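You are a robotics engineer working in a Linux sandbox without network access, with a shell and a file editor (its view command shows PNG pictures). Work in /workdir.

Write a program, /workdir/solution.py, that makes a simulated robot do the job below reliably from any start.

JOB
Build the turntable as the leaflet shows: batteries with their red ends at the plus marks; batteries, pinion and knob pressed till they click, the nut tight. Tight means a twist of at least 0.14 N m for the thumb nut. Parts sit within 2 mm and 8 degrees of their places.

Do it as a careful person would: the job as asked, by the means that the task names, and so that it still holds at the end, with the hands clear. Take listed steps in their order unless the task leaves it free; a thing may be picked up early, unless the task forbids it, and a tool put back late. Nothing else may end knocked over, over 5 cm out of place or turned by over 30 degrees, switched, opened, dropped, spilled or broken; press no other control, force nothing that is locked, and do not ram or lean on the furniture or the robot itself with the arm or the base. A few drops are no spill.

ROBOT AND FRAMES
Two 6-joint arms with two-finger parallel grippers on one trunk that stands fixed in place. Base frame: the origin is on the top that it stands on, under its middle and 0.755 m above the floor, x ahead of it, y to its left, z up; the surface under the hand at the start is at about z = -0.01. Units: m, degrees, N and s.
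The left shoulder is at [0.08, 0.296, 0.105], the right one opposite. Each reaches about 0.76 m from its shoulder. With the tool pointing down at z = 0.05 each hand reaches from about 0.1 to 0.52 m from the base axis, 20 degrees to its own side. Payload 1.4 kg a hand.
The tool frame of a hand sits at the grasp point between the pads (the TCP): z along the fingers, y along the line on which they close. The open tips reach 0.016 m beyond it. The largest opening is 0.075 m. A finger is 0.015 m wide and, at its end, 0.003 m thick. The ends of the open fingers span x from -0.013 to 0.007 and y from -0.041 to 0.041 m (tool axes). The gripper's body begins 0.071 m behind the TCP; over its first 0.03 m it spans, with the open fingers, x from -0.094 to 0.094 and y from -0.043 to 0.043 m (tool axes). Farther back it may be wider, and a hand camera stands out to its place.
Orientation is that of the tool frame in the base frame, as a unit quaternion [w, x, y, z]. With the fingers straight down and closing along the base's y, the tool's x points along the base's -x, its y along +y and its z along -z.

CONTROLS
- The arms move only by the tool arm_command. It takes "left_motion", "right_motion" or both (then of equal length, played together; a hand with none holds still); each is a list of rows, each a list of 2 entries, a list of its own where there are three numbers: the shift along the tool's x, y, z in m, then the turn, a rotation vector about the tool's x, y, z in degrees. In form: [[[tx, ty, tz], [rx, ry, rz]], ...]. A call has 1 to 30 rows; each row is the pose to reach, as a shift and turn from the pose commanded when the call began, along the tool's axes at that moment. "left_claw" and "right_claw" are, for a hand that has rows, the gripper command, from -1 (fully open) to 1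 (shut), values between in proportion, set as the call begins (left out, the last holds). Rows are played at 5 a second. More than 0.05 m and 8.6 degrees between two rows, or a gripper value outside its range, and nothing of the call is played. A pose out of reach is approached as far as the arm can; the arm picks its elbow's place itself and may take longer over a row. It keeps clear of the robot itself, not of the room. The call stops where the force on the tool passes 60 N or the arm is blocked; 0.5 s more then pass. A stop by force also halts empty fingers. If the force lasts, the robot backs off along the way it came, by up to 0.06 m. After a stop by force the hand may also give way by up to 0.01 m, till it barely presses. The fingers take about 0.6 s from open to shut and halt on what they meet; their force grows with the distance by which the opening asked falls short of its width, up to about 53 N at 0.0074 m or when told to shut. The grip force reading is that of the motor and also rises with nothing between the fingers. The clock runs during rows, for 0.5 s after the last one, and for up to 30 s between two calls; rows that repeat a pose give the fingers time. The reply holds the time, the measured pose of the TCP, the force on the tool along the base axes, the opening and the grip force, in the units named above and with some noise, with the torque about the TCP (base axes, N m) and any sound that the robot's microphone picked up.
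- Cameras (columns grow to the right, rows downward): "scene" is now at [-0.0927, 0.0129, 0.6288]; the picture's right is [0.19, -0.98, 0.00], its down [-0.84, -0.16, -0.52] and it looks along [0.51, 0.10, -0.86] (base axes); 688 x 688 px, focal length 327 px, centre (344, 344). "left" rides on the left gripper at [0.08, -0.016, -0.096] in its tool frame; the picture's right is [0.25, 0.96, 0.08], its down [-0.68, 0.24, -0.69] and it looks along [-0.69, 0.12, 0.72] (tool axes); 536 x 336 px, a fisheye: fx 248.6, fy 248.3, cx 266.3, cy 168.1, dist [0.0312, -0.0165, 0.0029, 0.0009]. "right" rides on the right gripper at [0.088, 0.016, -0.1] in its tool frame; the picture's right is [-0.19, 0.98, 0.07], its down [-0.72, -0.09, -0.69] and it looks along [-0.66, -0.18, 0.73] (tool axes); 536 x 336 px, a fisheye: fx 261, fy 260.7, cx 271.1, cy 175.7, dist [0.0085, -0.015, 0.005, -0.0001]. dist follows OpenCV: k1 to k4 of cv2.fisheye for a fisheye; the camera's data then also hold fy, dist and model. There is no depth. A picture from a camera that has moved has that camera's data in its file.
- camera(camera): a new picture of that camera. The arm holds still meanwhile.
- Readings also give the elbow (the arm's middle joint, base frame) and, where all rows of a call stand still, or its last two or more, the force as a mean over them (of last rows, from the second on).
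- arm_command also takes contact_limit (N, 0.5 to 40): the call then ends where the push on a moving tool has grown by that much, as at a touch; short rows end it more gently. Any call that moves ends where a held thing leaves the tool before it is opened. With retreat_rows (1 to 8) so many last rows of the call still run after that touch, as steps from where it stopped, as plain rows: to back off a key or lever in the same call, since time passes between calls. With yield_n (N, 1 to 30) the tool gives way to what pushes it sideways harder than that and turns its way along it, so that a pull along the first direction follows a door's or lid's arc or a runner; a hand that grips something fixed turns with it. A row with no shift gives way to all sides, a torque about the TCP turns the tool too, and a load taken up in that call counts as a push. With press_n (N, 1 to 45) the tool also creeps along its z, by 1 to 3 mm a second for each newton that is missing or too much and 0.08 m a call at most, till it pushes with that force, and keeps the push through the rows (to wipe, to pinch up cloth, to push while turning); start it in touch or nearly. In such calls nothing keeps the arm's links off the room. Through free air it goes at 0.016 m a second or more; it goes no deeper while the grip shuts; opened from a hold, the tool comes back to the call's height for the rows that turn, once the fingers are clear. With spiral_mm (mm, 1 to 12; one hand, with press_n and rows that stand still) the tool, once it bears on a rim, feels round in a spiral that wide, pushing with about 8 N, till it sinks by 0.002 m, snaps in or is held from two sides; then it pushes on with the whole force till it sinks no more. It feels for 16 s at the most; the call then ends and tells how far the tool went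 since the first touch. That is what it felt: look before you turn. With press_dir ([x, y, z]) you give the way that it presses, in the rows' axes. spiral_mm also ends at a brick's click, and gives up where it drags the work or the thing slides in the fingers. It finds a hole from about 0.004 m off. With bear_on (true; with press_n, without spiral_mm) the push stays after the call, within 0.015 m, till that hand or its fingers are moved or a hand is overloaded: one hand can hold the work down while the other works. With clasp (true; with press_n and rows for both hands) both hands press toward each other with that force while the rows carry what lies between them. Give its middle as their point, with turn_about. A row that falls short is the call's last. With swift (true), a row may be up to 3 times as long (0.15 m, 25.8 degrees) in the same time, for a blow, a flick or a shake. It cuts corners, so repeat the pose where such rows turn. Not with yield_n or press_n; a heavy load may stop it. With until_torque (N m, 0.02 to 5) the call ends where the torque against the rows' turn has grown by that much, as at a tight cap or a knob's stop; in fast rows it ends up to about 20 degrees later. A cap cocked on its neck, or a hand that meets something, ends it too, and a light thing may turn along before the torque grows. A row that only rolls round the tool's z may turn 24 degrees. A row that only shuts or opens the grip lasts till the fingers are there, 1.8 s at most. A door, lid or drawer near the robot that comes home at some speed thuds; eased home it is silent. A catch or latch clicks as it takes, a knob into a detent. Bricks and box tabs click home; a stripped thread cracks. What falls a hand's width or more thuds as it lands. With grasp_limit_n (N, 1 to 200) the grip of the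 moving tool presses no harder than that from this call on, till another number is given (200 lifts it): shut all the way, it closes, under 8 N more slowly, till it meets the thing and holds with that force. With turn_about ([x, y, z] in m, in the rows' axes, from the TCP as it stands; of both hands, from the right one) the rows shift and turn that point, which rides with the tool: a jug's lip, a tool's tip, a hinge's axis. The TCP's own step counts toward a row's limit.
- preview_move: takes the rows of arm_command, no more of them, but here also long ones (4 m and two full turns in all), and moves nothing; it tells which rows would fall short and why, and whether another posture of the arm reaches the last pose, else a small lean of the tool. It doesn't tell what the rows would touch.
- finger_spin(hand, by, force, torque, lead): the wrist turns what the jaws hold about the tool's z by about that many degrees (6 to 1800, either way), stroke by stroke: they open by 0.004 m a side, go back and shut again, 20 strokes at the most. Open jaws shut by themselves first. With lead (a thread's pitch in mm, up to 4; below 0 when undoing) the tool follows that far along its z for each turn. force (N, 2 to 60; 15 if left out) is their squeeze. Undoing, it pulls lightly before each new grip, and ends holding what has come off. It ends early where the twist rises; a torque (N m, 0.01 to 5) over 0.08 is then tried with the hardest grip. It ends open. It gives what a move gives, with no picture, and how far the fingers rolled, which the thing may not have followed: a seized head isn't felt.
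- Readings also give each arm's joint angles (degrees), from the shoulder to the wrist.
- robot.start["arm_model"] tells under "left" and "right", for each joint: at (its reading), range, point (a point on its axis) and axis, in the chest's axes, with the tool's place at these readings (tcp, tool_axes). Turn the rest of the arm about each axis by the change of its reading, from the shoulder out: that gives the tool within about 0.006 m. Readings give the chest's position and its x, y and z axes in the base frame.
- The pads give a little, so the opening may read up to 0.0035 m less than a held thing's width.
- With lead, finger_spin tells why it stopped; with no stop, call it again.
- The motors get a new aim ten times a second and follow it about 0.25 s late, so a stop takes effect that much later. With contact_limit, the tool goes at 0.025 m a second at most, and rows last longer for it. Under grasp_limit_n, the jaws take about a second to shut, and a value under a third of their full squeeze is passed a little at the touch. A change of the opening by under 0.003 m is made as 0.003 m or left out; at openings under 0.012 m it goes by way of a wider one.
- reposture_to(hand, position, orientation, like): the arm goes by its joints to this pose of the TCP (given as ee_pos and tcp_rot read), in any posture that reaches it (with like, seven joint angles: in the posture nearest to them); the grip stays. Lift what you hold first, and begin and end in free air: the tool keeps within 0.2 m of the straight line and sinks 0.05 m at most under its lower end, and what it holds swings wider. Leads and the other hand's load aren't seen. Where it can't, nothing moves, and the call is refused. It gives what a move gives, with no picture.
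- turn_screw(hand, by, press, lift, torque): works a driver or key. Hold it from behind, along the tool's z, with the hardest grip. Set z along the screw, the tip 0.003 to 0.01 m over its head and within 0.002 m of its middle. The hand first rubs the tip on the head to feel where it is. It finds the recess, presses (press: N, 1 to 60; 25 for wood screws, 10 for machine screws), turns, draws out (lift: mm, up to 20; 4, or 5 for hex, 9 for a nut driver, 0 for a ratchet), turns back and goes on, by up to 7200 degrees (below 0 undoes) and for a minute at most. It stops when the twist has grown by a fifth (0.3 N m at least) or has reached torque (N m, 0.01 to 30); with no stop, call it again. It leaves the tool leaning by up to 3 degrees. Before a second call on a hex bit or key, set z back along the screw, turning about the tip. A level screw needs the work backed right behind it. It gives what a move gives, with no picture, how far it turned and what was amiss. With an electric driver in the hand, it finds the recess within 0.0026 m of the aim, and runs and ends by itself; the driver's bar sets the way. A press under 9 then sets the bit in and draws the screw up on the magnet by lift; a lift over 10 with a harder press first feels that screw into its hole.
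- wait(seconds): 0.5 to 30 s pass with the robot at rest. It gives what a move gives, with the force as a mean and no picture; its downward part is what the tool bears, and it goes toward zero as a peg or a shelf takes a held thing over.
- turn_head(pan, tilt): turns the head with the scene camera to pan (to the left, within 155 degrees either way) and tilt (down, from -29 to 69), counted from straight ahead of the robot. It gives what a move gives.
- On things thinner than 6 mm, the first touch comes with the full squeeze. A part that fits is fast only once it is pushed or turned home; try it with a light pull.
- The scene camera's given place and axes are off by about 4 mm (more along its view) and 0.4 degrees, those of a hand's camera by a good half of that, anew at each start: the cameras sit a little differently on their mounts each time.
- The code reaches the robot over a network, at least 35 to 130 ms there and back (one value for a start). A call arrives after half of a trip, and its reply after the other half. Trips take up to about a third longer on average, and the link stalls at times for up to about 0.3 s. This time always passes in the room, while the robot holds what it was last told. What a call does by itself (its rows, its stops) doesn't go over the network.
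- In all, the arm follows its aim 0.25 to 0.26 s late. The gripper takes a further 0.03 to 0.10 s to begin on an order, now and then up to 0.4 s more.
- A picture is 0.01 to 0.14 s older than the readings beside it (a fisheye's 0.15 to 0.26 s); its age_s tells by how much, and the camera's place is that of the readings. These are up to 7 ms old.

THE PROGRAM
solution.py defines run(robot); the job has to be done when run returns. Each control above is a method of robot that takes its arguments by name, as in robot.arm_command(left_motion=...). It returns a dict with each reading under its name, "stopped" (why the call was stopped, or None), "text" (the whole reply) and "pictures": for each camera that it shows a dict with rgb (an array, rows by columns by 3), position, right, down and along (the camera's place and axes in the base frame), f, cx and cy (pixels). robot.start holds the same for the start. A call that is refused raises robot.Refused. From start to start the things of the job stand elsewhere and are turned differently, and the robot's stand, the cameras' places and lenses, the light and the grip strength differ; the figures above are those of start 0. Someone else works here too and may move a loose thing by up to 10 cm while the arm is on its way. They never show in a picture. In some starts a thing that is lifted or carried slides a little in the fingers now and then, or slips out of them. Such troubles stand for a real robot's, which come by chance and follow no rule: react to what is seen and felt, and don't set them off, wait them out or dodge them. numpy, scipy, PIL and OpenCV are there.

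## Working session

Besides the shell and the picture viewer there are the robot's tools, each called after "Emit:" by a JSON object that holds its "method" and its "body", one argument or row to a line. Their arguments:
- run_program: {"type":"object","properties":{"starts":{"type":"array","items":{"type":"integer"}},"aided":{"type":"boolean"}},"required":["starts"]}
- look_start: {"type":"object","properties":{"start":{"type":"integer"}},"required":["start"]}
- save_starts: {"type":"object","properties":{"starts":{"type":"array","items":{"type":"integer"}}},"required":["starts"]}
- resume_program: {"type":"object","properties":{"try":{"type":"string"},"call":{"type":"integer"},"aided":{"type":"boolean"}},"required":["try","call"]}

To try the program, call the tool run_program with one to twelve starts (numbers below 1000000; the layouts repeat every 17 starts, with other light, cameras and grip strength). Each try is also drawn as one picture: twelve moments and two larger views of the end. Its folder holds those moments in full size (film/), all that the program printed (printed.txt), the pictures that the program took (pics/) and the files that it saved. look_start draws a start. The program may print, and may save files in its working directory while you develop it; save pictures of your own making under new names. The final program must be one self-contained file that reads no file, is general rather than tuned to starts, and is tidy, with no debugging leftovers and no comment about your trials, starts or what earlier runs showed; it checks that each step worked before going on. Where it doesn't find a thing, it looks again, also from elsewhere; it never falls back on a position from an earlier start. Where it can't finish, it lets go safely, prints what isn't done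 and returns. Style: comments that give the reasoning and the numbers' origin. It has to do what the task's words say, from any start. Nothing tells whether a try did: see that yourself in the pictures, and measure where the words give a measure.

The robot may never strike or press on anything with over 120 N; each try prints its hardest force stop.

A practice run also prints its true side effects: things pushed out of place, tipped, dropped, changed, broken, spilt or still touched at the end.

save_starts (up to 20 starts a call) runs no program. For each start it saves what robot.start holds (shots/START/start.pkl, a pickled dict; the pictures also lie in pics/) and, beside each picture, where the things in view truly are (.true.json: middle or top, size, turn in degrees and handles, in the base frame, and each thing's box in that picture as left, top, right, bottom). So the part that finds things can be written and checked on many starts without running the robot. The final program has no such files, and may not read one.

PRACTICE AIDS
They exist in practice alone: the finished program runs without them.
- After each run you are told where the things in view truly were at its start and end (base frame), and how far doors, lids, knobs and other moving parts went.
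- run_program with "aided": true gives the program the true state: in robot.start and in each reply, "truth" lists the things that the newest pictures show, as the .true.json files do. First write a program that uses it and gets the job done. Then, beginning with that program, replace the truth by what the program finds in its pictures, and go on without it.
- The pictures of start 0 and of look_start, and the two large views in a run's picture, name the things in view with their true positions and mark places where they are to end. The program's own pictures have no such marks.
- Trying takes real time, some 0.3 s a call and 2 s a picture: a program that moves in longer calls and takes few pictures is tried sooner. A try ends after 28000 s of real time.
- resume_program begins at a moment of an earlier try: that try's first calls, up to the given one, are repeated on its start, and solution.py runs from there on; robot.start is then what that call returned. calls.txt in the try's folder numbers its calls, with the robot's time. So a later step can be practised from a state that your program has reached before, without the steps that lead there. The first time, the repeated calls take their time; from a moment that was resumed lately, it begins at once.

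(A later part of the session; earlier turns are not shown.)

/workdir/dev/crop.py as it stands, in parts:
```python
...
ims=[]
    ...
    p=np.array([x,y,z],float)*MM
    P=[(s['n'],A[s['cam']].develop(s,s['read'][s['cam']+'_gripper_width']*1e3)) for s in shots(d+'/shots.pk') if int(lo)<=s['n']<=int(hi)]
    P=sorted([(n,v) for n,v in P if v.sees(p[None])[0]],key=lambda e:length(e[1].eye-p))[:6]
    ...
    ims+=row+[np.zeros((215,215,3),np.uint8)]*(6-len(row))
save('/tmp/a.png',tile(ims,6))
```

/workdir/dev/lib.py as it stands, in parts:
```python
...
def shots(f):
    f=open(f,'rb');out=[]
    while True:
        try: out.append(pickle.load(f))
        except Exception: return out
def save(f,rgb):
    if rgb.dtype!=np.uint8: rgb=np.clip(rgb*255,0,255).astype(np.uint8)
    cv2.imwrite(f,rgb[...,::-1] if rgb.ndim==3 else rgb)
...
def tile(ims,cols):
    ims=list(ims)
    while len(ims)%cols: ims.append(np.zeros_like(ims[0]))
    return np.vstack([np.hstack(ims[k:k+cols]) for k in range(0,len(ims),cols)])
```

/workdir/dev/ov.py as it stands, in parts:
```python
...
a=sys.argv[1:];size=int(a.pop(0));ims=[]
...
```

```bash
cd /workdir && cat dev/lib.py | head -120; cat dev/fat dev/stub dev/lg; python dev/sm.py 047_start49 | grep -v "NOTE refit" | head -50
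```

```text
# dev access to the sources as one namespace
import glob,os,sys,pickle,time,json
os.environ.setdefault('OPENBLAS_NUM_THREADS','1')
for _f in sorted(glob.glob('/workdir/src/*.py'))+['/workdir/dev/hook.py']: exec(compile(open(_f).read(),_f,'exec'))
campose=camera_pose;readpose=read_pose
def spy(robot,n=0):
    global SPY
    SPY=Spy(robot,n);return SPY
def shots(f):
    f=open(f,'rb');out=[]
    while True:
        try: out.append(pickle.load(f))
        except Exception: return out
def save(f,rgb):
    if rgb.dtype!=np.uint8: rgb=np.clip(rgb*255,0,255).astype(np.uint8)
    cv2.imwrite(f,rgb[...,::-1] if rgb.ndim==3 else rgb)
def draw(pic,items,size=420,pad=14,box=None,text=None,both=False):
    """items: list of pixel arrays"""
    allp=np.vstack(items) if box is None else np.array(box,float)
    if not len(allp): allp=np.array([[0,0],[536,336]])
    c=(allp.min(0)+allp.max(0))/2;h=(allp.max(0)-allp.min(0)).max()/2+pad;k=size/(2*h)
    M=np.array([[k,0,size/2-k*c[0]],[0,k,size/2-k*c[1]]])
    im=np.clip(cv2.warpAffine(pic.smooth,M,(size,size),flags=cv2.INTER_CUBIC)*255,0,255).astype(np.uint8);raw=im.copy()
    for px,col in zip(items,[(0,255,0),(255,0,255),(0,255,255),(255,255,0)]*9):
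        for p in px: cv2.circle(im,tuple(((p*k+M[:,2])*16).astype(int).tolist()),12,col,-1,cv2.LINE_AA,4)
    if text: cv2.putText(im,text,(3,14),0,.45,(255,255,0),1)
    return np.hstack([raw,im]) if both else im
def tile(ims,cols):
    ims=list(ims)
    while len(ims)%cols: ims.append(np.zeros_like(ims[0]))
    return np.vstack([np.hstack(ims[k:k+cols]) for k in range(0,len(ims),cols)])
#!/bin/bash
# self-contained build with the logging harness
cd /workdir; (for f in src/*.py; do cat $f; echo; done; sed 's/^Kind.__reduce__.*//;s/^_ki=.*//' dev/hook.py; cat <<'P'
import types
_m=types.ModuleType('lib');sys.modules['lib']=_m
for _k,_v in list(globals().items()):
    if isinstance(_v,(type,types.FunctionType)) and _v.__module__==Job.__module__: _v.__module__='lib' if _v is not Job else _v.__module__;setattr(_m,_k,_v)
Job.__module__='lib'
Kind.__reduce__=lambda s:(_kind,(s.name,)) if KINDS_BY_NAME[s.name] is s else (Kind,(s.name,s.solids,s.width,s.top,s.depth))
def spy(robot,n=0):
    global SPY
    SPY=Spy(robot,n);return SPY
P
echo "def run(robot): dev_run(robot,$1)") > solution.py
#!/bin/bash
# stub "args for dev_run"
printf "import sys;sys.path.insert(0,'/workdir/dev');import lib\ndef run(robot): lib.dev_run(robot,$1)\n" > /workdir/solution.py
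#!/bin/bash
# lg run from to [width]
awk -v a=$2 -v b=$3 '/^  #[0-9]+ /{n=substr($1,2)+0} n>=a&&n<=b' /workdir/runs/$1/log.txt | grep -v "camera\|^way 1\|^search" | sed 's/  */ /g;s/\[ /[/g' | cut -c1-${4:-170}
== 047_start49
battery #133 m.91 m.92 g rel4.3 P1 low5.5 <snap F10.2> SEAT0.7/0.87 load0.72 hous0.77
battery #266 m.79 m.69 g rel0.7 P1 low4.1 <snap F4.4> SEAT0.3/0.91 load0.74 hous0.76
battery #534 m.84 m.79 g g g TROUBLE the battery isn't where it was
battery #826 m.85 m.86 g g g TROUBLE the battery isn't where it was
battery #1186 TROUBLE the battery is out of both hands' reach
battery #1196 TROUBLE the battery is out of both hands' reach battery 0 0.59; battery 1 0.59;
battery #1210 TROUBLE the battery is out of both hands' reach battery 1 0.6;
battery #1225 TROUBLE the battery is out of both hands' reach battery 0 0.57; battery 1 0.6;
battery #1240 TROUBLE the battery is out of both hands' reach battery 1 0.6;
battery #1255 TROUBLE the battery is out of both hands' reach
battery #1266 TROUBLE the battery is out of both hands' reach Traceback (most recent call last): Traceback (most recent call last):
CHECKPOINT battery 1266 t 838.1 cpu 254 05:50:41
```

```bash
cd /workdir && dev/lg 047_start49 534 1190 200 | grep -v preview | head -120; cat dev/hook.py
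```

```text
FIND battery 0 0.68 [498.26 156.14 12.3 ] [0.89 -0.46 -0.01]
CHECKPOINT battery 534 t 450.1 cpu 109 05:42:31
plan battery [498.26 156.14 12.3 ] inf []
plan battery [498.26 156.14 12.3 ] 31.7 [[477.0, 167.0, 12.0], (0, -120.0, 8.0), [140.0, -66.0, 2.0], (0, -90.0, 25.0), [202.0, 238.0, 21.0]]
 #791 t471.8 r 11 [-138.3 -190.4 -167.6] -> [261.2 -296.7 149.9] F [1.3, 0.5, 0.7] w 74.9 0.0 
 #792 t478.4 l 23 [-0.7 -373.6 80.8] {'claw': 0.02} -> [445.1 137.9 72.3] F [-1.6, 0.5, 0.8] w 37.0 0.0 
loose battery [-0.4 1.02 -0.19] [-0.63 0.01 0.01] 0.92 87 mark 0.84
 #794 t479.8 l 3 [7.9 25.3 30.6] -> [475.6 162.2 60.3] F [-3.8, 2.2, -0.8] w 37.0 0.1 
loose battery [0.08 -0.07 0.32] [-0.02 0.11 0. ] 0.85 89 mark 0.79
 #796 t480.8 l 2 [1.1 -8.5 11.1] -> [479.6 159. 50.6] F [-0.4, -0.3, 0.7] w 37.0 0.0 
 #797 t481.8 l 2 [4. -3.5 2. ] -> [476.1 161.4 43.3] F [0.1, -1.0, -0.1] w 37.0 0.0 
 #798 t482.7 l 2 [-1. 2.2 -1.7] -> [475.5 160.8 43.5] F [2.1, -0.4, -0.1] w 37.0 0.1 
 #799 t483.9 l 2 [2.4 -9. 13. ] -> [478.7 160.4 33. ] F [1.3, -0.3, 0.9] w 37.0 0.1 
 #800 t484.8 l 2 [3.2 -6.8 6.1] -> [480.2 160.4 32.3] F [0.6, -0.6, 3.4] w 36.9 0.0 
at grasp [-3.83 7.11 -4.5 -1.07 0.16 -1.05]
 #802 t485.8 l 2 [-0.2 7.3 -12.4] -> [475.9 162.2 32.8] F [0.6, -1.0, -1.2] w 36.9 0.0 
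 #803 t486.8 l 2 [-3.1 8.3 -9.6] -> [473.1 163.4 42.1] F [-0.3, -0.4, -3.2] w 37.0 0.1 
 #804 t487.8 l 2 [-3.8 3.8 -1. ] -> [477.4 160.4 47.6] F [3.8, -2.7, -0.7] w 37.0 0.1 
 #805 t488.9 l 3 [4.9 -12.8 15.1] -> [478.3 160.6 34.2] F [0.0, -0.8, 1.0] w 37.0 0.0 
 #806 t489.9 l 2 [3.6 -7.6 7.3] -> [478.4 161.3 32.3] F [-0.9, -0.4, 2.9] w 36.9 0.2 
at grasp [-2.75 6.24 -5.59 -1.02 -0.09 -0.94]
 #808 t490.9 l 2 [-1.2 8.1 -11.3] -> [475. 162.5 32.9] F [-0.2, 0.2, -0.6] w 37.0 0.0 
 #809 t491.9 l 2 [-3.1 8.7 -9.1] -> [475. 162.9 42.9] F [0.8, -0.8, 0.3] w 37.0 0.1 
 #810 t492.8 l 2 [-1.8 2.3 -1.5] -> [475.2 162.2 45.3] F [-1.0, 1.0, -0.8] w 37.0 0.0 
 #811 t493.8 l 2 [2.3 -10.7 14.5] -> [478.5 161.4 33.9] F [-1.6, 0.8, 0.2] w 37.0 0.0 
 #812 t494.7 l 2 [3.4 -7.9 6.7] -> [479.4 160.4 32.3] F [0.7, -0.3, 2.4] w 36.9 0.1 
at grasp [-4.3 6.55 -4.8 -1.18 -0.24 -1.48]
 #814 t496.6 l 5 [0. 0. 0.] {'claw': 1.0} -> [479.2 160.3 32.2] F [-0.4, -0.1, 1.7] w 0.0 42.0 
 #815 t497.8 l 2 [0. 0. 0.] {'claw': 0.02} -> [481. 161.4 32.5] F [-0.7, 0.1, 2.5] w 36.9 0.1 
TROUBLE the battery isn't where it was
 #816 t499.1 l 4 [-7.4 26.1 -29.5] -> [476.8 163.4 58. ] F [0.1, -0.1, -0.5] w 37.0 0.1 
 #817 t501.2 l 7 [-19.4 4.4 -84.8] {'claw': -1.0} -> [435.3 135.1 126.6] F [-0.2, 1.3, 0.1] w 75.0 0.0 
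 #819 t506.7 l 22 [24.9 -27.4 -5.3] {'claw': -1.0} -> [411.9 162.3 132.2] F [2.2, -0.4, 1.6] w 75.0 0.0 
 #821 t511.7 l 21 [-40. 53.6 -3.6] {'claw': -1.0} -> [435. 226.6 131.1] F [0.7, -2.1, 0.8] w 75.0 0.1 
 #823 t513.4 l 5 [-102.9 12.6 -29.9] {'claw': -1.0} -> [399.2 126.5 124.4] F [-0.9, 1.6, -0.6] w 75.0 0.0 
 #825 t515.1 l 5 [-32.3 61.8 -16.2] {'claw': -1.0} -> [429.2 62.4 127.5] F [0.3, -0.9, 0.4] w 75.0 0.0 
FIND battery 0 0.81 [502.84 157.54 10.49] [0.62 -0.79 -0.01]
CHECKPOINT battery 826 t 515.1 cpu 117 05:44:05
plan battery [502.84 157.54 10.49] inf []
plan battery [502.84 157.54 10.49] inf []
plan battery [502.84 157.54 10.49] 33.2 [[488.0, 177.0, 10.0], (0, -105.0, 8.0), [363.0, 7.0, 2.0], (0, -90.0, 25.0), [202.0, 238.0, 21.0]]
 #1154 t541.7 l 6 [65.7 -54. 85.3] {'claw': 0.02} -> [446.4 155.3 53.9] F [2.0, -1.6, 0.3] w 37.0 0.2 
loose battery [0.81 2.23 0.67] [-0.02 -0.16 0.1 ] 0.95 83 mark 0.85
 #1156 t543.0 l 3 [5.3 42.7 16.4] -> [489.2 169.8 66.3] F [-1.4, -0.3, -0.7] w 37.0 0.0 
loose battery [-1.26 0.02 -0.67] [0.06 0.31 -0.13] 0.95 84 mark 0.86
 #1158 t544.2 l 3 [0.8 -12.3 15.9] -> [489.4 169.5 49.5] F [-0.7, -0.2, 0.7] w 37.0 0.0 
 #1159 t545.2 l 2 [1. -3.7 2.3] -> [488. 170.6 45.2] F [0.3, -0.7, 1.1] w 37.0 0.0 
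 #1160 t546.2 l 2 [-0.2 -10.7 14.8] -> [489.1 169.4 31. ] F [0.2, 0.2, 1.1] w 37.0 0.1 
 #1161 t547.1 l 2 [1.1 -5.8 5.8] -> [489.8 169.7 30.6] F [0.1, -0.8, 3.4] w 36.9 0.0 
at grasp [-0.51 5.79 -3.93 -1.07 -0.37 0.41]
 #1163 t548.2 l 2 [0.2 6.9 -14.6] -> [480.6 172.9 31.2] F [-0.2, 0.4, -0.8] w 37.0 0.1 
 #1164 t549.2 l 2 [-4.4 12.6 -9.7] -> [486.1 167.1 43.9] F [1.7, -0.4, -1.2] w 37.0 0.0 
 #1165 t550.2 l 2 [2.2 2.3 -1.1] -> [487.5 169.6 46. ] F [0.4, -0.2, -0.8] w 37.0 0.1 
 #1166 t551.2 l 2 [0.4 -10.7 15.1] -> [489.7 168.1 34.4] F [0.1, -0.8, 0.2] w 37.0 0.0 
 #1167 t552.1 l 2 [2.3 -8.1 7.6] -> [488.7 169.3 30.7] F [-1.5, 0.8, 2.8] w 36.9 0.1 
at grasp [-1.02 4.6 -4.48 -0.76 -0.23 -0.06]
 #1169 t553.1 l 2 [0.7 8. -14.1] -> [483. 172.5 32.9] F [-1.2, 0.0, -0.1] w 37.0 0.0 
 #1170 t554.1 l 2 [-3.1 10.2 -9.6] -> [487.2 169.8 45.3] F [0.5, 0.1, 0.7] w 37.0 0.0 
 #1171 t555.1 l 2 [0.6 -9.7 14.4] -> [488.7 169.5 37.2] F [0.0, 0.9, 1.1] w 37.0 0.0 
 #1172 t556.1 l 2 [1.4 -8.8 10. ] -> [488.6 169.4 30.3] F [-1.9, 0.8, 3.1] w 36.9 0.1 
at grasp [-1.11 4.42 -4.18 -0.45 -0.21 -0.02]
 #1174 t558.2 l 5 [0. 0. 0.] {'claw': 1.0} -> [490.8 168.9 31.6] F [0.0, 0.1, 1.2] w 0.0 41.5 
 #1175 t559.3 l 2 [0. 0. 0.] {'claw': 0.02} -> [493. 170.1 30.8] F [0.2, -0.1, 2.6] w 36.9 0.1 
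TROUBLE the battery isn't where it was
 #1176 t560.7 l 4 [-0.5 23.2 -32.7] -> [487. 172.5 56.5] F [-0.3, -0.2, -0.4] w 37.0 0.1 
 #1177 t562.3 l 5 [-25.7 -6.2 -89.5] {'claw': -1.0} -> [440.6 135. 126.7] F [-0.1, 0.6, -1.0] w 75.0 0.0 
 #1179 t567.7 l 22 [26.3 -28. -4.5] {'claw': -1.0} -> [417.8 166.6 131.1] F [2.1, -0.3, 1.3] w 75.0 0.0 
 #1181 t573.0 l 22 [-39.2 50.8 -3.8] {'claw': -1.0} -> [438.2 226.5 133.5] F [-1.3, 0.4, 0.3] w 75.0 0.1 
 #1183 t574.7 l 5 [-100.7 11.8 -26.9] {'claw': -1.0} -> [403.9 130.5 123.5] F [-0.8, 2.3, -0.8] w 75.0 0.0 
 #1185 t576.4 l 5 [-33.9 63.1 -18. ] {'claw': -1.0} -> [436.8 64.2 132.1] F [-2.0, 3.3, 0.1] w 75.0 0.0 
FIND battery 0 0.7 [508.98 160.94 9.91] [0.31 -0.95 0.01]
CHECKPOINT battery 1186 t 576.4 cpu 127 05:45:32
plan battery [508.98 160.94 9.91] inf []
plan battery [508.98 160.94 9.91] inf []
plan battery [508.98 160.94 9.91] inf []
TROUBLE the battery is out of both hands' reach
 #1187 t582.4 l 4 [84.8 -33.8 21.3] {'claw': -1.0} -> [443.9 155.6 124.9] F [0.7, -1.5, -0.8] w 75.0 0.0 
 #1189 t587.6 l 22 [14.2 -17. -7.6] {'claw': -1.0} -> [433.8 176.2 131.6] F [0.8, -0.9, 1.0] w 75.0 0.1 
# dev harness: logging, call counting, checkpoints
import sys,pickle,time,os
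np.set_printoptions(precision=2,suppress=True,linewidth=220)
_KNOWN=('t:','left_','right_','chest','left joints','right joints','head pan')
class Spy:
    def __init__(s,robot,n=0):
        s.r=robot;s.start=robot.start;s.Refused=robot.Refused;s.n=n;s.truth=robot.start.get('truth');s.log=open('log.txt','w',buffering=1);s.t=0;s.last=robot.start;s.shots=open('shots.pk','wb')
    def __getattr__(s,name):
        f=getattr(s.r,name)
        def call(**kw):
            d=f(**kw);s.n+=1
            if name=='camera':
                s.truth=d.get('truth');p=dict(d['pictures'][kw['camera']]);p.update(cam=kw['camera'],n=s.n,truth=s.truth,read={k:v for k,v in s.last.items() if k not in('pictures','truth','text')});pickle.dump(p,s.shots);s.shots.flush()
                print(f'  #{s.n} camera {kw["camera"]}',file=s.log);return d
            if name=='preview_move': print(f'  #{s.n} preview',d['text'].replace('\n',' | ')[:300],file=s.log);return d
            s.last=d;s.t=d['t']
            side=kw.get('hand') or ('right' if 'right_motion' in kw else 'left');rows=kw.get(side+'_motion')
            o={k.replace(side+'_',''):(round(v,2) if isinstance(v,float) else np.round(v,2).tolist() if isinstance(v,list) else v) for k,v in kw.items() if 'motion' not in k}
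            extra=' | '.join(l for l in d['text'].split('\n') if l and not l.startswith(_KNOWN) and not l.startswith('truth'))
            print(f'  #{s.n} t{d["t"]} {side[0]} {name if not rows else len(rows)}',np.round(np.array(rows[-1][0])*1e3,1) if rows else '',o or '','->',np.array(d[side+'_ee_pos'])*1e3,'F',d[side+'_wrist_force'],'w',round(d[side+'_gripper_width']*1e3,1),d[side+'_gripper_force'],d['stopped'] or '',extra[:400],file=s.log)
            return d
        return call
def log(*a): print(*a,file=SPY.log)
def true_pose_of(t,kind):
    if kind is BATTERY: return shift(*t['centre'])@turn(z=t['yaw'])@turn(y=90)@shift(z=-.025)
    h={'motor':32,'pinion':12,'blue gear':14,'yellow gear':14,'red gear':17.5,'ball post':45.5,'platter':22,'speed knob':16,'thumb nut':15}[kind.name]
    return shift(*t['centre'])@turn(z=t['yaw'])@shift(z=-h/2e3)
def overlay(name,pic,bodies,others=(),centre=None,half=70,size=560):
    pts=[Outline(pic,b[0],b[1],[*others,*[c for c in bodies if c is not b]]).pixels for b in bodies]
    c=pic.pixels(np.array(centre));k=size/(2*half);M=np.array([[k,0,size/2-k*c[0]],[0,k,size/2-k*c[1]]])
    im=np.clip(cv2.warpAffine(pic.smooth,M,(size,size),flags=cv2.INTER_CUBIC)*255,0,255).astype(np.uint8)
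    for px,col in zip(pts,[(0,255,0),(255,0,255),(0,255,255),(255,255,0)]*9):
        for p in px: cv2.circle(im,tuple(((p*k+M[:,2])*16).astype(int).tolist()),12,col,-1,cv2.LINE_AA,4)
    im=np.ascontiguousarray(im[::-1,::-1]);cv2.putText(im,f'{SPY.n} {name}',(3,14),0,.5,(255,255,0),1)
    cv2.imwrite(f'o{SPY.n:04d}_{name.replace(" ","_")}.jpg',im[...,::-1])
def checkpoint(tag,job):
    for a in job.arms: a.robot=None
    pickle.dump(job,open(f'ck{SPY.n}.pkl','wb'))
    for a in job.arms: a.robot=SPY
    log('CHECKPOINT',tag,SPY.n,'t',SPY.t,'cpu',round(time.process_time()),time.strftime('%H:%M:%S'))
    if len(job.seats)<=OPT.get('left',-1): raise Halt('enough')
OPT={}
class Halt(Exception): pass
def on_trouble():
    OPT['troubles']=OPT.get('troubles',99)-1
    if OPT['troubles']<0: raise Halt('troubles')
def show(name,room,part,pose,pic):
    h=room.housing
    overlay(name+' '+part.kind.name,pic,[(part.kind.solids,pose)]+([(h.kind.solids,h.pose)] if length(pose[:2,3]-h.pose[:2,3])<.14 else []),[pic.hand,*[b for b in room.beside(part) if b[0] is not h.kind.solids]],apply(pose,part.kind.middle),240 if part.kind is PLATTER else 70)
def truth_of(room,part):
    c=[t for t in SPY.truth or [] if t['name']==part.kind.name]
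    if c:
        t=min(c,key=lambda t:length(t['centre']-part.middle));h=[t for t in SPY.truth if t['name']=='turntable housing'];rel=''
        if h and length(np.array(t['centre'][:2])-h[0]['centre'][:2])<.15:
            y=heading(room.housing.pose[:3,0]);rel=apply(inverse(shift(*h[0]['centre'][:2],h[0]['foot_top_z'][0])@turn(z=y)),[*t['centre'][:2],t['foot_top_z'][0]])*1e3
        log('TRUTH',t['name'],t['centre'],t['yaw'],t['tilt'],'belief-true',((part.middle-t['centre'])*1e3).round(1),'foot in housing',rel)
def dev_run(robot,ck=None,**opt):
    import traceback
    OPT.update(opt)
    try:
        if ck:
            r=spy(robot,int(ck.split('ck')[-1][:-4]));job=pickle.load(open('/workdir/runs/'+ck,'rb'))
            for a in job.arms: a.robot=r;a.note(r.start)
            if 'fix' in opt: opt['fix'](job)
        else:
            job=Job(spy(robot));job.prepare()
        job.build();log('BUILT');print('built')
        for a in job.arms: a.park()
    except Exception as e:
        log(traceback.format_exc());print('ended',repr(e))
KINDS_BY_NAME={k.name:k for k in list(globals().values()) if isinstance(k,Kind)}
def _kind(n): return KINDS_BY_NAME[n]
Kind.__reduce__=lambda s:(_kind,(s.name,)) if KINDS_BY_NAME[s.name] is s else (Kind,(s.name,s.solids,s.width,s.top,s.depth))

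def _block_state(s,d):
    s.__dict__.update(d);s.bounds=np.r_[s.planes,np.c_[np.eye(3),-s.high],np.c_[-np.eye(3),s.low]]
Block.__setstate__=_block_state
Tube.mirrors=Block.mirrors=False
_ki=Kind.__init__;Kind.__init__=lambda s,*a:_ki(s,*a[:5]);Room.missed=[];Room.failed=[]
```

```bash
cd /workdir && grep -n "FIND\|plan \|TROUBLE\|CHECKPOINT" runs/047_start49/log.txt | head -50 | cut -c1-200; dev/lg 047_start49 500 534 200 | grep -v preview | tail -20; ls runs/047_start49 | head -50
```

```text
238:FIND red gear 0 0.68 [240.55 458.29  11.33] [ 0.01 -0.02  1.  ]
240:FIND blue gear 0 0.79 [ 66.58 583.61   5.32] [ 0.01 -0.01  1.  ]
242:FIND yellow gear 0 0.81 [234.31 395.27   9.49] [0.01 0.03 1.  ]
244:FIND battery 0 0.95 [163.86  49.87   2.49] [ 0.21 -0.98 -0.02]
246:FIND battery 0 0.83 [458.62  72.98  11.92] [ 0.91 -0.42 -0.  ]
248:FIND battery 0 0.75 [378.     7.34   0.5 ] [ 1.   -0.09  0.03]
252:FIND ball post 0 0.86 [217.81 579.12  27.24] [ 0.01 -0.02  1.  ]
256:FIND ball post 0 0.7 [178.4  375.34  25.91] [0.02 0.01 1.  ]
260:FIND ball post 0 0.95 [145.77 451.6   26.55] [ 0.01 -0.02  1.  ]
264:FIND ball post 0 0.84 [156.83 411.74  26.89] [ 0.   -0.01  1.  ]
266:FIND speed knob 0 0.96 [250.75  25.26   5.31] [-0. -0.  1.]
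268:FIND thumb nut 0 0.95 [ 221.74 -349.27    7.9 ] [-0.01  0.03  1.  ]
272:FIND motor 0 0.7 [298.6   33.81  10.24] [0.02 0.02 1.  ]
274:FIND pinion 0 0.76 [187.84 -38.2    1.9 ] [ 0.01 -0.01  1.  ]
275:CHECKPOINT battery 133 t 249.9 cpu 91 05:37:28
376:plan battery [163.86  49.87   2.49] 5.6 [[159.0, 74.0, 2.0], (0, -90.0, 25.0), [254.0, 242.0, 21.0]]
377:plan battery [458.62  72.98  11.92] inf []
378:plan battery [378.     7.34   0.62] inf []
435:CHECKPOINT battery 266 t 328.4 cpu 98 05:39:26
544:plan battery [458.62  72.98  11.92] 19.8 [[436.0, 83.0, 12.0], (1, 105.0, 25.0), [140.0, -66.0, 2.0], (0, -90.0, 25.0), [229.0, 240.0, 21.0]]
547:plan battery [378.     7.34   0.62] 4.1 [[354.0, 10.0, 1.0], (0, -90.0, 25.0), [229.0, 240.0, 21.0]]
609:CHECKPOINT battery 414 t 376.4 cpu 102 05:41:10
692:plan battery [458.62  72.98  11.92] 19.7 [[436.0, 83.0, 12.0], (1, 105.0, 25.0), [140.0, -66.0, 2.0], (0, -90.0, 25.0), [202.0, 238.0, 21.0]]
727:TROUBLE the battery isn't where it was
749:FIND battery 0 0.68 [498.26 156.14  12.3 ] [ 0.89 -0.46 -0.01]
750:CHECKPOINT battery 534 t 450.1 cpu 109 05:42:31
751:plan battery [498.26 156.14  12.3 ] inf []
1008:plan battery [498.26 156.14  12.3 ] 31.7 [[477.0, 167.0, 12.0], (0, -120.0, 8.0), [140.0, -66.0, 2.0], (0, -90.0, 25.0), [202.0, 238.0, 21.0]]
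1042:TROUBLE the battery isn't where it was
1060:FIND battery 0 0.81 [502.84 157.54  10.49] [ 0.62 -0.79 -0.01]
1061:CHECKPOINT battery 826 t 515.1 cpu 117 05:44:05
1062:plan battery [502.84 157.54  10.49] inf []
1063:plan battery [502.84 157.54  10.49] inf []
1391:plan battery [502.84 157.54  10.49] 33.2 [[488.0, 177.0, 10.0], (0, -105.0, 8.0), [363.0, 7.0, 2.0], (0, -90.0, 25.0), [202.0, 238.0, 21.0]]
1421:TROUBLE the battery isn't where it was
1439:FIND battery 0 0.7 [508.98 160.94   9.91] [ 0.31 -0.95  0.01]
1440:CHECKPOINT battery 1186 t 576.4 cpu 127 05:45:32
1441:plan battery [508.98 160.94   9.91] inf []
1442:plan battery [508.98 160.94   9.91] inf []
1443:plan battery [508.98 160.94   9.91] inf []
1444:TROUBLE the battery is out of both hands' reach
1462:FIND battery 0 0.62 [509.57 161.92   9.16] [ 0.32 -0.95  0.  ]
1463:CHECKPOINT battery 1196 t 596.3 cpu 133 05:45:56
1464:plan battery [509.57 161.92   9.62] inf []
1465:plan battery [509.57 161.92   9.62] inf []
1466:plan battery [509.57 161.92   9.62] inf []
1467:TROUBLE the battery is out of both hands' reach
1507:FIND battery 0 0.59 [509.84 159.11   9.69] [ 0.32 -0.95  0.01]
1538:FIND battery 1 0.59 [507.91 161.85  10.09] [ 0.33 -0.94 -0.01]
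1539:CHECKPOINT battery 1210 t 634.6 cpu 161 05:46:52
 #514 t404.3 r 2 [3.7 -10.7 -13.7] -> [448.2 72.4 42.3] F [-1.7, -1.9, -1.4] w 28.5 0.1 
 #515 t405.3 r 2 [4. -12.5 -9. ] -> [452.7 75.5 61.8] F [-0.2, 0.3, -0.7] w 28.5 0.2 
 #516 t406.2 r 2 [-1.8 3.3 2.2] -> [452. 75.8 61. ] F [0.3, -0.4, -0.3] w 28.5 0.0 
 #517 t407.4 r 3 [-4.9 14.4 15.8] -> [450.8 74.8 41.7] F [0.4, 0.3, 0.7] w 28.5 0.1 
 #518 t408.4 r 2 [-1.3 3.6 5.5] -> [451.8 75.8 39.4] F [-0.3, -2.1, 0.8] w 28.4 0.0 
at grasp [1.47 -3.21 -3.48 0.38 -0.06 0.07]
 #520 t410.3 r 5 [0. 0. 0.] {'claw': 1.0} -> [454.2 78. 41.4] F [-0.1, -0.9, 1.5] w 0.0 36.5 
 #521 t411.4 r 2 [0. 0. 0.] {'claw': 0.25} -> [452.6 78.1 39.5] F [-1.9, -2.2, 1.8] w 27.9 0.0 
TROUBLE the battery isn't where it was
 #522 t412.8 r 4 [8.6 -25.5 -29.9] -> [451.9 76.1 67.8] F [0.2, 1.1, -0.8] w 28.1 0.1 
 #523 t419.0 r 25 [96. 277.7 -314.7] -> [261.8 -300. 153.4] F [0.5, -0.2, 0.5] w 28.1 0.0 
 #524 t426.3 l 25 [93.1 -418.3 25.6] {'claw': -1.0} -> [400.4 45.3 130.7] F [-3.1, 3.0, -1.3] w 75.0 0.1 
 #526 t430.1 l 15 [-9.3 8.5 3.6] {'claw': -1.0} -> [409.9 34.5 121.9] F [0.9, -1.8, 0.0] w 75.0 0.0 
 #528 t433.1 l 11 [-21.9 132.4 1.9] {'claw': -1.0} -> [401.5 169.9 129.1] F [1.1, 0.5, 1.0] w 75.0 0.1 
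 #530 t439.3 l 27 [130.9 -20.5 9.4] {'claw': -1.0} -> [352.9 45.7 129.7] F [-3.1, 3.4, -1.4] w 75.0 0.1 
 #532 t447.2 l 30 [161.2 -374.9 32.5] -> [213.4 430.1 152.8] F [0.4, -0.5, -0.3] w 75.0 0.0 
 #533 t450.1 r 11 [-152.3 247.5 16.6] {'claw': -1.0} -> [418.5 -59. 137.1] F [-1.4, -0.7, -0.9] w 74.9 0.1 
FIND battery 0 0.68 [498.26 156.14 12.3 ] [0.89 -0.46 -0.01]
CHECKPOINT battery 534 t 450.1 cpu 109 05:42:31
plan battery [498.26 156.14 12.3 ] inf []
calls.txt
ck1186.pkl
ck1196.pkl
ck1210.pkl
ck1225.pkl
ck1240.pkl
ck1255.pkl
ck1266.pkl
ck133.pkl
ck266.pkl
ck414.pkl
ck534.pkl
ck826.pkl
film
film.png
log.txt
o0235_loose_battery.jpg
o0237_loose_battery.jpg
o0246_load_battery.jpg
o0248_load_battery.jpg
o0252_load_battery.jpg
o0255_load_battery.jpg
o0258_load_battery.jpg
o0266_seat_battery.jpg
o0378_loose_battery.jpg
o0380_loose_battery.jpg
o0389_load_battery.jpg
o0393_load_battery.jpg
o0398_load_battery.jpg
o0402_load_battery.jpg
o0406_load_battery.jpg
o0414_seat_battery.jpg
o0499_loose_battery.jpg
o0501_loose_battery.jpg
o0793_loose_battery.jpg
o0795_loose_battery.jpg
o1155_loose_battery.jpg
o1157_loose_battery.jpg
pics
printed.txt
shots.pk
solution.py
```

```bash
cd /workdir && cat dev/ov.py dev/crop.py; cat > dev/pic.py <<'E'
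# pic.py run n1 n2 ... : raw pictures tiled
import sys;sys.path.insert(0,'/workdir/dev')
from lib import *
S=shots('/workdir/runs/'+sys.argv[1]+'/shots.pk');want=list(map(int,sys.argv[2:]));ims=[]
for n in want:
    s=min(S,key=lambda s:abs(s['n']-n));im=np.ascontiguousarray(s['rgb'][::-1,::-1]);im=cv2.resize(im,None,fx=1.5,fy=1.5,interpolation=cv2.INTER_CUBIC);cv2.putText(im,str(s['n']),(5,20),0,.7,(255,255,0),2);ims.append(im)
save('/tmp/a.png',tile(ims,2))
E
python dev/pic.py 047_start49 793 801 813 1162
```

```text
# ov.py run from to [pattern] ... : montage of overlays
import sys,glob,cv2,numpy as np
a=sys.argv[1:];size=int(a.pop(0));ims=[]
while a:
    r,lo,hi=a[:3];a=a[3:];seen=set()
    for f in sorted(glob.glob(f'/workdir/runs/{r}/o*.jpg')):
        n=int(f.split('/o')[-1][:4])
        if int(lo)<=n<=int(hi): ims.append(cv2.resize(cv2.imread(f),(size,size),interpolation=cv2.INTER_AREA))
c=1300//size
while len(ims)%c: ims.append(0*ims[0])
cv2.imwrite('/tmp/a.png',np.vstack([np.hstack(ims[k:k+c]) for k in range(0,len(ims),c)]))
# crop.py run ck x y z [lo hi] ... : nearest views of a point
import sys;sys.path.insert(0,'/workdir/dev')
from off import *
ims=[]
for spec in sys.argv[1:]:
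    r,x,y,z,lo,hi=spec.split(',');d='/workdir/runs/'+r
    f=sorted(glob.glob(d+'/ck*.pkl'),key=lambda f:int(f.split('ck')[-1][:-4]))[0];job=pickle.load(open(f,'rb'));A={a.side:a for a in job.arms}
    p=np.array([x,y,z],float)*MM
    P=[(s['n'],A[s['cam']].develop(s,s['read'][s['cam']+'_gripper_width']*1e3)) for s in shots(d+'/shots.pk') if int(lo)<=s['n']<=int(hi)]
    P=sorted([(n,v) for n,v in P if v.sees(p[None])[0]],key=lambda e:length(e[1].eye-p))[:6]
    row=[draw(v,[v.pixels(p[None])],215,pad=45,text=f'{n} {length(v.eye-p)*1e3:.0f}') for n,v in P]
    ims+=row+[np.zeros((215,215,3),np.uint8)]*(6-len(row))
save('/tmp/a.png',tile(ims,6))
```

View /tmp/a.png

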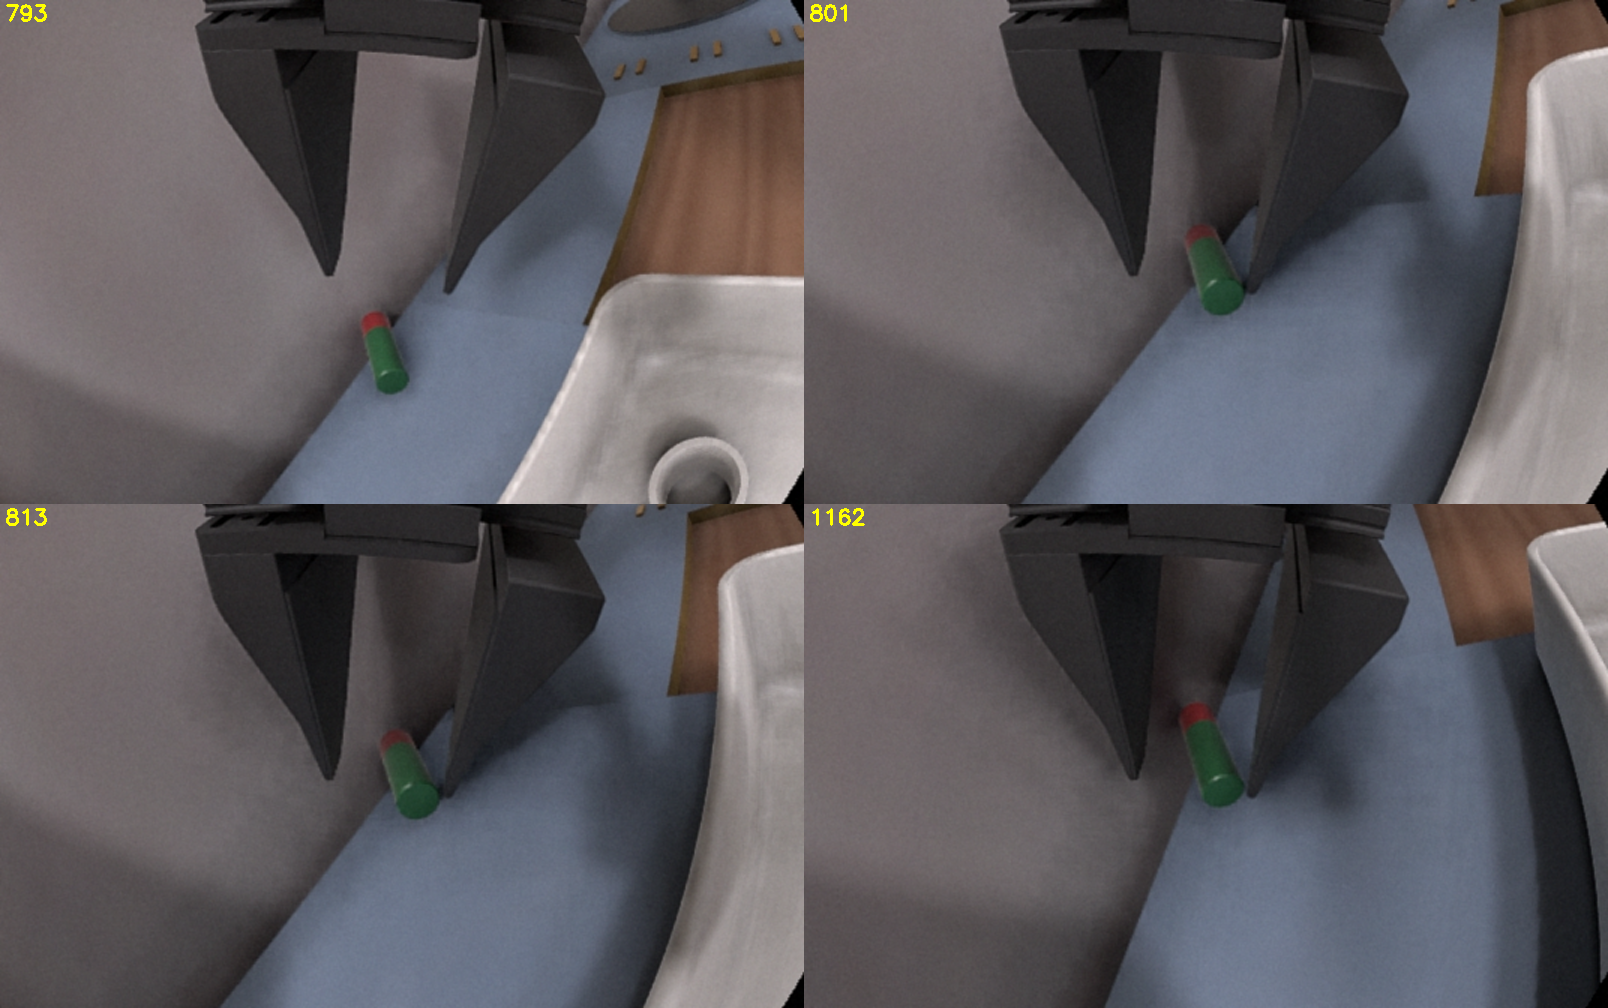

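```bash
cd /workdir && grep -n "FIND thumb\|plan thumb\|TROUBLE\|CHECKPOINT thumb" runs/047_start46/log.txt | head -20 | cut -c1-200; python dev/sm.py 047_start46 | grep -v "NOTE refit" | cut -c1-150| head -40
```

```text
479:FIND thumb nut 0 0.59 [ 113.84 -358.93    3.07] [0.02 0.04 1.  ]
498:FIND thumb nut 1 0.59 [ 113.84 -358.93    3.07] [0.02 0.04 1.  ]
4408:CHECKPOINT thumb nut 3599 t 1833.5 cpu 298 06:13:53
4409:plan thumb nut [ 113.84 -358.93    3.07] inf []
4433:plan thumb nut [ 113.84 -358.93    3.07] 20.3 [[114.0, -359.0, -4.0], (1, 24.0, 12.0), [140.0, -70.0, -9.0], (0, 0.0, 10.0), [267.0, 190.0, 77.0]]
4467:TROUBLE the thumb nut isn't where it was
4492:FIND thumb nut 0 0.77 [ 109.41 -343.58   13.82] [-0.51  0.04  0.86]
4493:CHECKPOINT thumb nut 3661 t 1907.3 cpu 309 06:15:10
4494:plan thumb nut [ 109.41 -343.58   13.82] inf []
4495:plan thumb nut [ 109.41 -343.58   13.82] inf []
4510:plan thumb nut [ 109.41 -343.58   13.82] inf []
4511:TROUBLE the thumb nut is out of both hands' reach
4549:FIND thumb nut 0 0.22 [ 194.19 -433.86    5.3 ] [-0.14 -0.46  0.88]
4574:FIND thumb nut 1 0.48 [ 109.63 -339.06    5.14] [-0.53  0.02  0.85]
4597:FIND thumb nut 2 0.48 [ 109.63 -339.06    5.14] [-0.53  0.02  0.85]
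4691:FIND thumb nut 3 0.48 [ 109.74 -338.98    5.21] [-0.53  0.02  0.85]
4692:CHECKPOINT thumb nut 3747 t 2085.9 cpu 336 06:17:44
4693:plan thumb nut [ 109.74 -338.98    5.21] inf []
4694:plan thumb nut [ 109.74 -338.98    5.21] inf []
4708:plan thumb nut [ 109.74 -338.98    5.21] inf []
== 047_start46
ball post 0 0.56; ball post 1 0.43; ball post 2 0.44; ball post 3 0.71; ends-1.0/-0.1 thumb nut 0 0.59; thumb nut 1 0.59;
battery #371 m.82 m.78 g rel1.9 P1 low5.7 <snap F10.6> SEAT0.8/0.82 load0.66 hous0.66
motor #583 m.73 m.6 g rel0.4 P1 low0.2 SEAT0.3/0.89 load0.74 hous0.77
pinion #619 m.78 m.67 g rel0.3 P1 low1.5 <snap F27.8> SEAT-0.0/0.58 load0.50 hous0.76
blue gear #659 m.82 m.7 g rel0.2 P1 low1.2 SEAT0.7/0.76 load0.62 hous0.71
red gear #728 m.58 m.63 g rel1.3 P1 low30.2 low30.2 low0.3 SEAT-0.7/0.72 load0.47 hous0.73
ball post #773 m.78 m.74 g rel0.2 P1 low0.6 SEAT0.1/0.84 load0.40 hous0.72
ball post #1212 m.85 m.78 g rel0.0 P1 low0.7 SEAT0.2/0.77 load0.44 hous0.70
ball post #1718 m.84 m.76 g rel0.1 P1 low-0.6 SEAT0.0/0.82 load0.40 hous0.67
ball post #2669 m.7 m.76 g rel0.0 down1.8 m.75 load0.70
ball post #3010 m.78 m.71 g rel14.7 down4.0 m.87 load0.81
ball post #3367 m.86 m.79 g rel0.1 P1 low-0.7 SEAT-0.1/0.84 load0.44 hous0.69
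platter #3430 m.86 m.86 g rel0.1 P2 low0.3 SEAT0.3/0.92 load0.85 hous0.84
speed knob #3469 m.99 m.99 g rel0.0 down2.8 m.96 load1.00
speed knob #3555 m.99 m.99 g rel0.3 P1 low1.2 <snap F34.4> SEAT0.1/0.9 load0.86 hous0.52
thumb nut #3599 m.8 m.87 OOR#3631 OOR#3632 g OOR#3637 OOR#3638 g OOR#3643 OOR#3644 g TROUBLE the thumb nut isn't where it was
thumb nut #3661 TROUBLE the thumb nut is out of both hands' reach thumb nut 0 0.22; thumb nut 1 0.48; thumb nut 2 0.48; thumb nut 3 0.48;
thumb nut #3747 TROUBLE the thumb nut is out of both hands' reach thumb nut 1 0.63;
thumb nut #3775 TROUBLE the thumb nut is out of both hands' reach thumb nut 0 0.22; thumb nut 1 0.54; thumb nut 2 0.54;
thumb nut #3814 TROUBLE the thumb nut is out of both hands' reach thumb nut 0 0.23; thumb nut 1 0.25; thumb nut 2 0.39; thumb nut 3 0.39; thumb nut 4 
thumb nut #3970 TROUBLE the thumb nut is out of both hands' reach thumb nut 0 0.24; thumb nut 1 0.22; thumb nut 2 0.22; thumb nut 3 0.28; thumb nut 4 
thumb nut #4323 TROUBLE the thumb nut is out of both hands' reach thumb nut 0 0.25; thumb nut 1 0.24; thumb nut 2 0.23; thumb nut 3 0.31; thumb nut 4 
thumb nut #4683 TROUBLE the thumb nut is out of both hands' reach Traceback (most recent call last): Traceback (most recent call last):
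CHECKPOINT thumb nut 4683 t 4337.7 cpu 770 06:47:49
```

```bash
cd /workdir && dev/lg 047_start46 3599 3650 330 | sed 's/Nothing was moved[^|]*|//' | head -75; python dev/pic.py 047_start46 3625 3627 3633 3645
```

```text
housing [-0.03 0.77 -0.06 -0.04 -0.02 0.01] 0.66 394
SEAT speed knob [0.17 0.03 0.07] [0.22 -0.11 0. ] 0.9 41
CHECKPOINT thumb nut 3599 t 1833.5 cpu 298 06:13:53
plan thumb nut [113.84 -358.93 3.07] inf []
 #3600 preview every row is in reach
 #3601 preview right hand would fall short: row 3, 4 (row 3: the arm would meet the robot's body; short by 0.005 m and 0.0 degrees; no clear posture reaches the last pose from here; it does with the tool turned by [7.0, 13.0, -3.0] degrees about the base axes)
 #3602 preview right hand would fall short: row 4 (row 4: the arm would meet the robot's body; short by 0.015 m and 0.0 degrees; no clear posture reaches the last pose from here; it does with the tool turned by [9.0, 12.0, -3.0] degrees about the base axes)
 #3603 preview every row is in reach
 #3604 preview right hand would fall short: row 4 (row 4: the arm would meet the robot's body; short by 0.01 m and 0.0 degrees; no clear posture reaches the last pose from here; it does with the tool turned by [-4.0, 14.0, 2.0] degrees about the base axes)
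 #3605 preview every row is in reach
 #3606 preview right hand would fall short: row 3, 4 (row 3: the arm would meet the robot's body; short by 0.013 m and 0.0 degrees; no clear posture reaches the last pose from here; it does with the tool turned by [-6.0, 14.0, 2.0] degrees about the base axes)
 #3607 preview every row is in reach
 #3608 preview right hand would fall short: row 4 (row 4: the arm would meet the robot's body; short by 0.014 m and 0.0 degrees; no clear posture reaches the last pose from here; it does with the tool turned by [-3.0, 15.0, 2.0] degrees about the base axes)
 #3609 preview right hand would fall short: row 3 (row 3: the arm would meet the robot's body; short by 0.007 m and 0.0 degrees; another posture of the arm reaches the last pose)
 #3610 preview right hand would fall short: row 3, 4 (row 3: the arm would meet the robot's body; short by 0.012 m and 0.0 degrees; another posture of the arm reaches the last pose)
 #3611 preview right hand would fall short: row 3, 4 (row 3: the arm would meet the robot's body; short by 0.015 m and 0.0 degrees; another posture of the arm reaches the last pose)
 #3612 preview right hand would fall short: row 3, 4 (row 3: the arm would meet the robot's body; short by 0.017 m and 0.0 degrees; no clear posture reaches the last pose from here; it does with the tool turned by [-11.0, 10.0, 2.0] degrees about the base axes)
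 #3613 preview right hand would fall short: row 3, 4, 5 (row 3: the arm would meet the other arm; short by 0.084 m and 6.0 degrees; no clear posture reaches the last pose from here; it does with the tool turned by [14.0, 25.0, -9.0] degrees about the base axes)
 #3614 preview right hand would fall short: row 3, 4, 5 (row 3: the arm would meet the other arm; short by 0.084 m and 6.0 degrees; no clear posture reaches the last pose from here; it does with the tool turned by [14.0, 25.0, -9.0] degrees about the base axes)
 #3615 preview right hand would fall short: row 3, 4, 5 (row 3: the arm would meet the other arm; short by 0.106 m and 26.0 degrees; no clear posture reaches the last pose from here; it does with the tool turned by [-8.0, -26.0, 12.0] degrees about the base axes)
 #3616 preview right hand would fall short: row 3, 4, 5 (row 3: the arm would meet the other arm; short by 0.106 m and 26.0 degrees; no clear posture reaches the last pose from here; it does with the tool turned by [-8.0, -26.0, 12.0] degrees about the base axes)
 #3617 preview right hand would fall short: row 2, 3, 4, 5 (row 2: the arm would meet the other arm; short by 0.006 m and 1.0 degrees; no clear posture reaches the last pose from here; it does with the tool turned by [-8.0, -26.0, 12.0] degrees about the base axes)
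 #3618 preview right hand would fall short: row 2, 3, 4, 5 (row 2: the arm would meet the other arm; short by 0.006 m and 1.0 degrees; no clear posture reaches the last pose from here; it does with the tool turned by [-8.0, -26.0, 12.0] degrees about the base axes)
 #3619 preview every row is in reach
 #3620 preview every row is in reach
 #3621 preview every row is in reach
 #3622 preview every row is in reach
plan thumb nut [113.84 -358.93 3.07] 20.3 [[114.0, -359.0, -4.0], (1, 24.0, 12.0), [140.0, -70.0, -9.0], (0, 0.0, 10.0), [267.0, 190.0, 77.0]]
 #3623 t1844.9 l 16 [262.7 172.9 -38.3] -> [214.9 423.7 152.2] F [0.8, -0.2, 1.0] w 24.9 0.1 
 #3624 t1848.3 r 13 [120.2 -80.3 71.7] {'claw': -0.23} -> [140.2 -381.9 87.3] F [2.0, -0.6, 0.2] w 45.8 0.0 
loose thumb nut [4.5 3.87 -2.87] [-0.01 -0.47 -0.04] 0.87 45 mark 0.8
 #3626 t1849.7 r 2 [-7.6 8.9 26.1] -> [132.8 -372.3 62.3] F [-0.7, -0.7, -0.3] w 45.8 0.1 
loose thumb nut [1.97 -0.03 0.58] [-0.28 -0.4 -0.04] 0.92 51 mark 0.87
 #3628 t1851.2 r 3 [-4.4 11.6 27.8] -> [121.2 -359.7 37.2] F [1.0, -0.8, -0.6] w 45.8 0.1 
 #3629 t1852.2 r 2 [-0.7 1.4 -0.6] -> [121.2 -359.7 37.2] F [0.8, -1.3, -0.2] w 45.8 0.1 
 #3630 t1853.3 r 2 [-0.7 1.4 -0.6] -> [121.2 -359.7 37.2] F [0.8, -1.7, 0.3] w 45.8 0.0 
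 #3631 t1854.2 r 2 [-5.5 -0.2 9.4] -> [121.2 -359.7 37.2] F [1.3, -1.1, 0.1] w 45.8 0.1 right hand out of reach, approached as far as the arm can: row 1 (row 1: the arm would meet the robot's body; short by 0.011 m and 0.0 degrees)
 #3632 t1855.0 r 2 [-7.2 -0.8 13. ] -> [121.2 -359.7 37.2] F [0.8, -1.8, 0.9] w 45.8 0.0 right hand out of reach, approached as far as the arm can: row 1 (row 1: the arm would meet the robot's body; short by 0.015 m and 0.0 degrees)
at grasp [7.27 1.83 -12.79 -0.45 0.48 -0.15]
 #3634 t1856.2 r 2 [-1.5 0.6 -0.9] -> [121.2 -359.7 37.2] F [0.6, -0.7, -0.6] w 45.8 0.1 
 #3635 t1857.3 r 2 [-1.5 0.8 -1.2] -> [121.2 -359.7 37.2] F [1.2, -0.4, -0.5] w 45.8 0.0 
 #3636 t1858.3 r 2 [-1.5 0.8 -1.2] -> [121.2 -359.7 37.2] F [1.2, -0.7, -1.3] w 45.8 0.1 
 #3637 t1859.2 r 2 [-6.2 -0.8 8.7] -> [121.2 -359.7 37.2] F [1.7, 0.0, 0.5] w 45.8 0.1 right hand out of reach, approached as far as the arm can: row 1 (row 1: the arm would meet the robot's body; short by 0.01 m and 1.0 degrees)
 #3638 t1860.0 r 2 [-8. -1.4 12.3] -> [121.2 -359.7 37.2] F [1.4, 0.0, -0.6] w 45.8 0.0 right hand out of reach, approached as far as the arm can: row 1 (row 1: the arm would meet the robot's body; short by 0.015 m and 1.0 degrees)
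at grasp [7.41 1.72 -12.9 -0.68 0.47 -0.26]
 #3640 t1861.2 r 2 [-1.7 0.6 -0.8] -> [121.2 -359.7 37.2] F [0.8, -0.1, 0.2] w 45.8 0.1 
 #3641 t1862.3 r 2 [-1.6 0.9 -1.1] -> [121.2 -359.7 37.2] F [0.8, -0.5, -0.4] w 45.8 0.0 
 #3642 t1863.4 r 2 [-1.6 0.9 -1.1] -> [121.2 -359.7 37.2] F [0.5, -1.0, 0.2] w 45.8 0.0 
 #3643 t1864.2 r 2 [-6.4 -0.8 8.8] -> [121.2 -359.7 37.2] F [0.2, -1.3, -0.1] w 45.8 0.1 right hand out of reach, approached as far as the arm can: row 1 (row 1: the arm would meet the robot's body; short by 0.011 m and 1.0 degrees)
 #3644 t1865.1 r 2 [-8.1 -1.4 12.4] -> [121.2 -359.7 37.2] F [1.0, -0.7, -0.2] w 45.8 0.0 right hand out of reach, approached as far as the arm can: row 1 (row 1: the arm would meet the robot's body; short by 0.014 m and 1.0 degrees)
at grasp [7.5 1.59 -12.94 -0.88 0.41 -0.35]
 #3646 t1867.3 r 5 [0. 0. 0.] {'claw': 1.0} -> [120.7 -359.3 37.1] F [-1.3, -0.8, 1.5] w 0.0 39.4 
 #3647 t1868.5 r 2 [0. 0. 0.] {'claw': -0.23} -> [120.2 -359.2 37.1] F [0.4, 0.1, 0.3] w 45.8 0.1 
TROUBLE the thumb nut isn't where it was
 #3648 t1869.9 r 4 [8.5 -7.8 -42.4] -> [132.5 -368.5 76. ] F [-0.2, 0.6, 0.3] w 45.8 0.0 
way 0.5 11
 #3649 t1873.4 r 11 [-94.5 54. -120. ] -> [260.3 -302.5 150.2] F [0.0, 0.1, 0.1] w 45.8 0.1 
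 #3650 t1880.8 l 26 [296.7 -367.2 49.3] {'claw': -1.0} -> [220.7 -47.4 124.8] F [-0.1, 0.8, 0.9] w 74.8 0.1 
```

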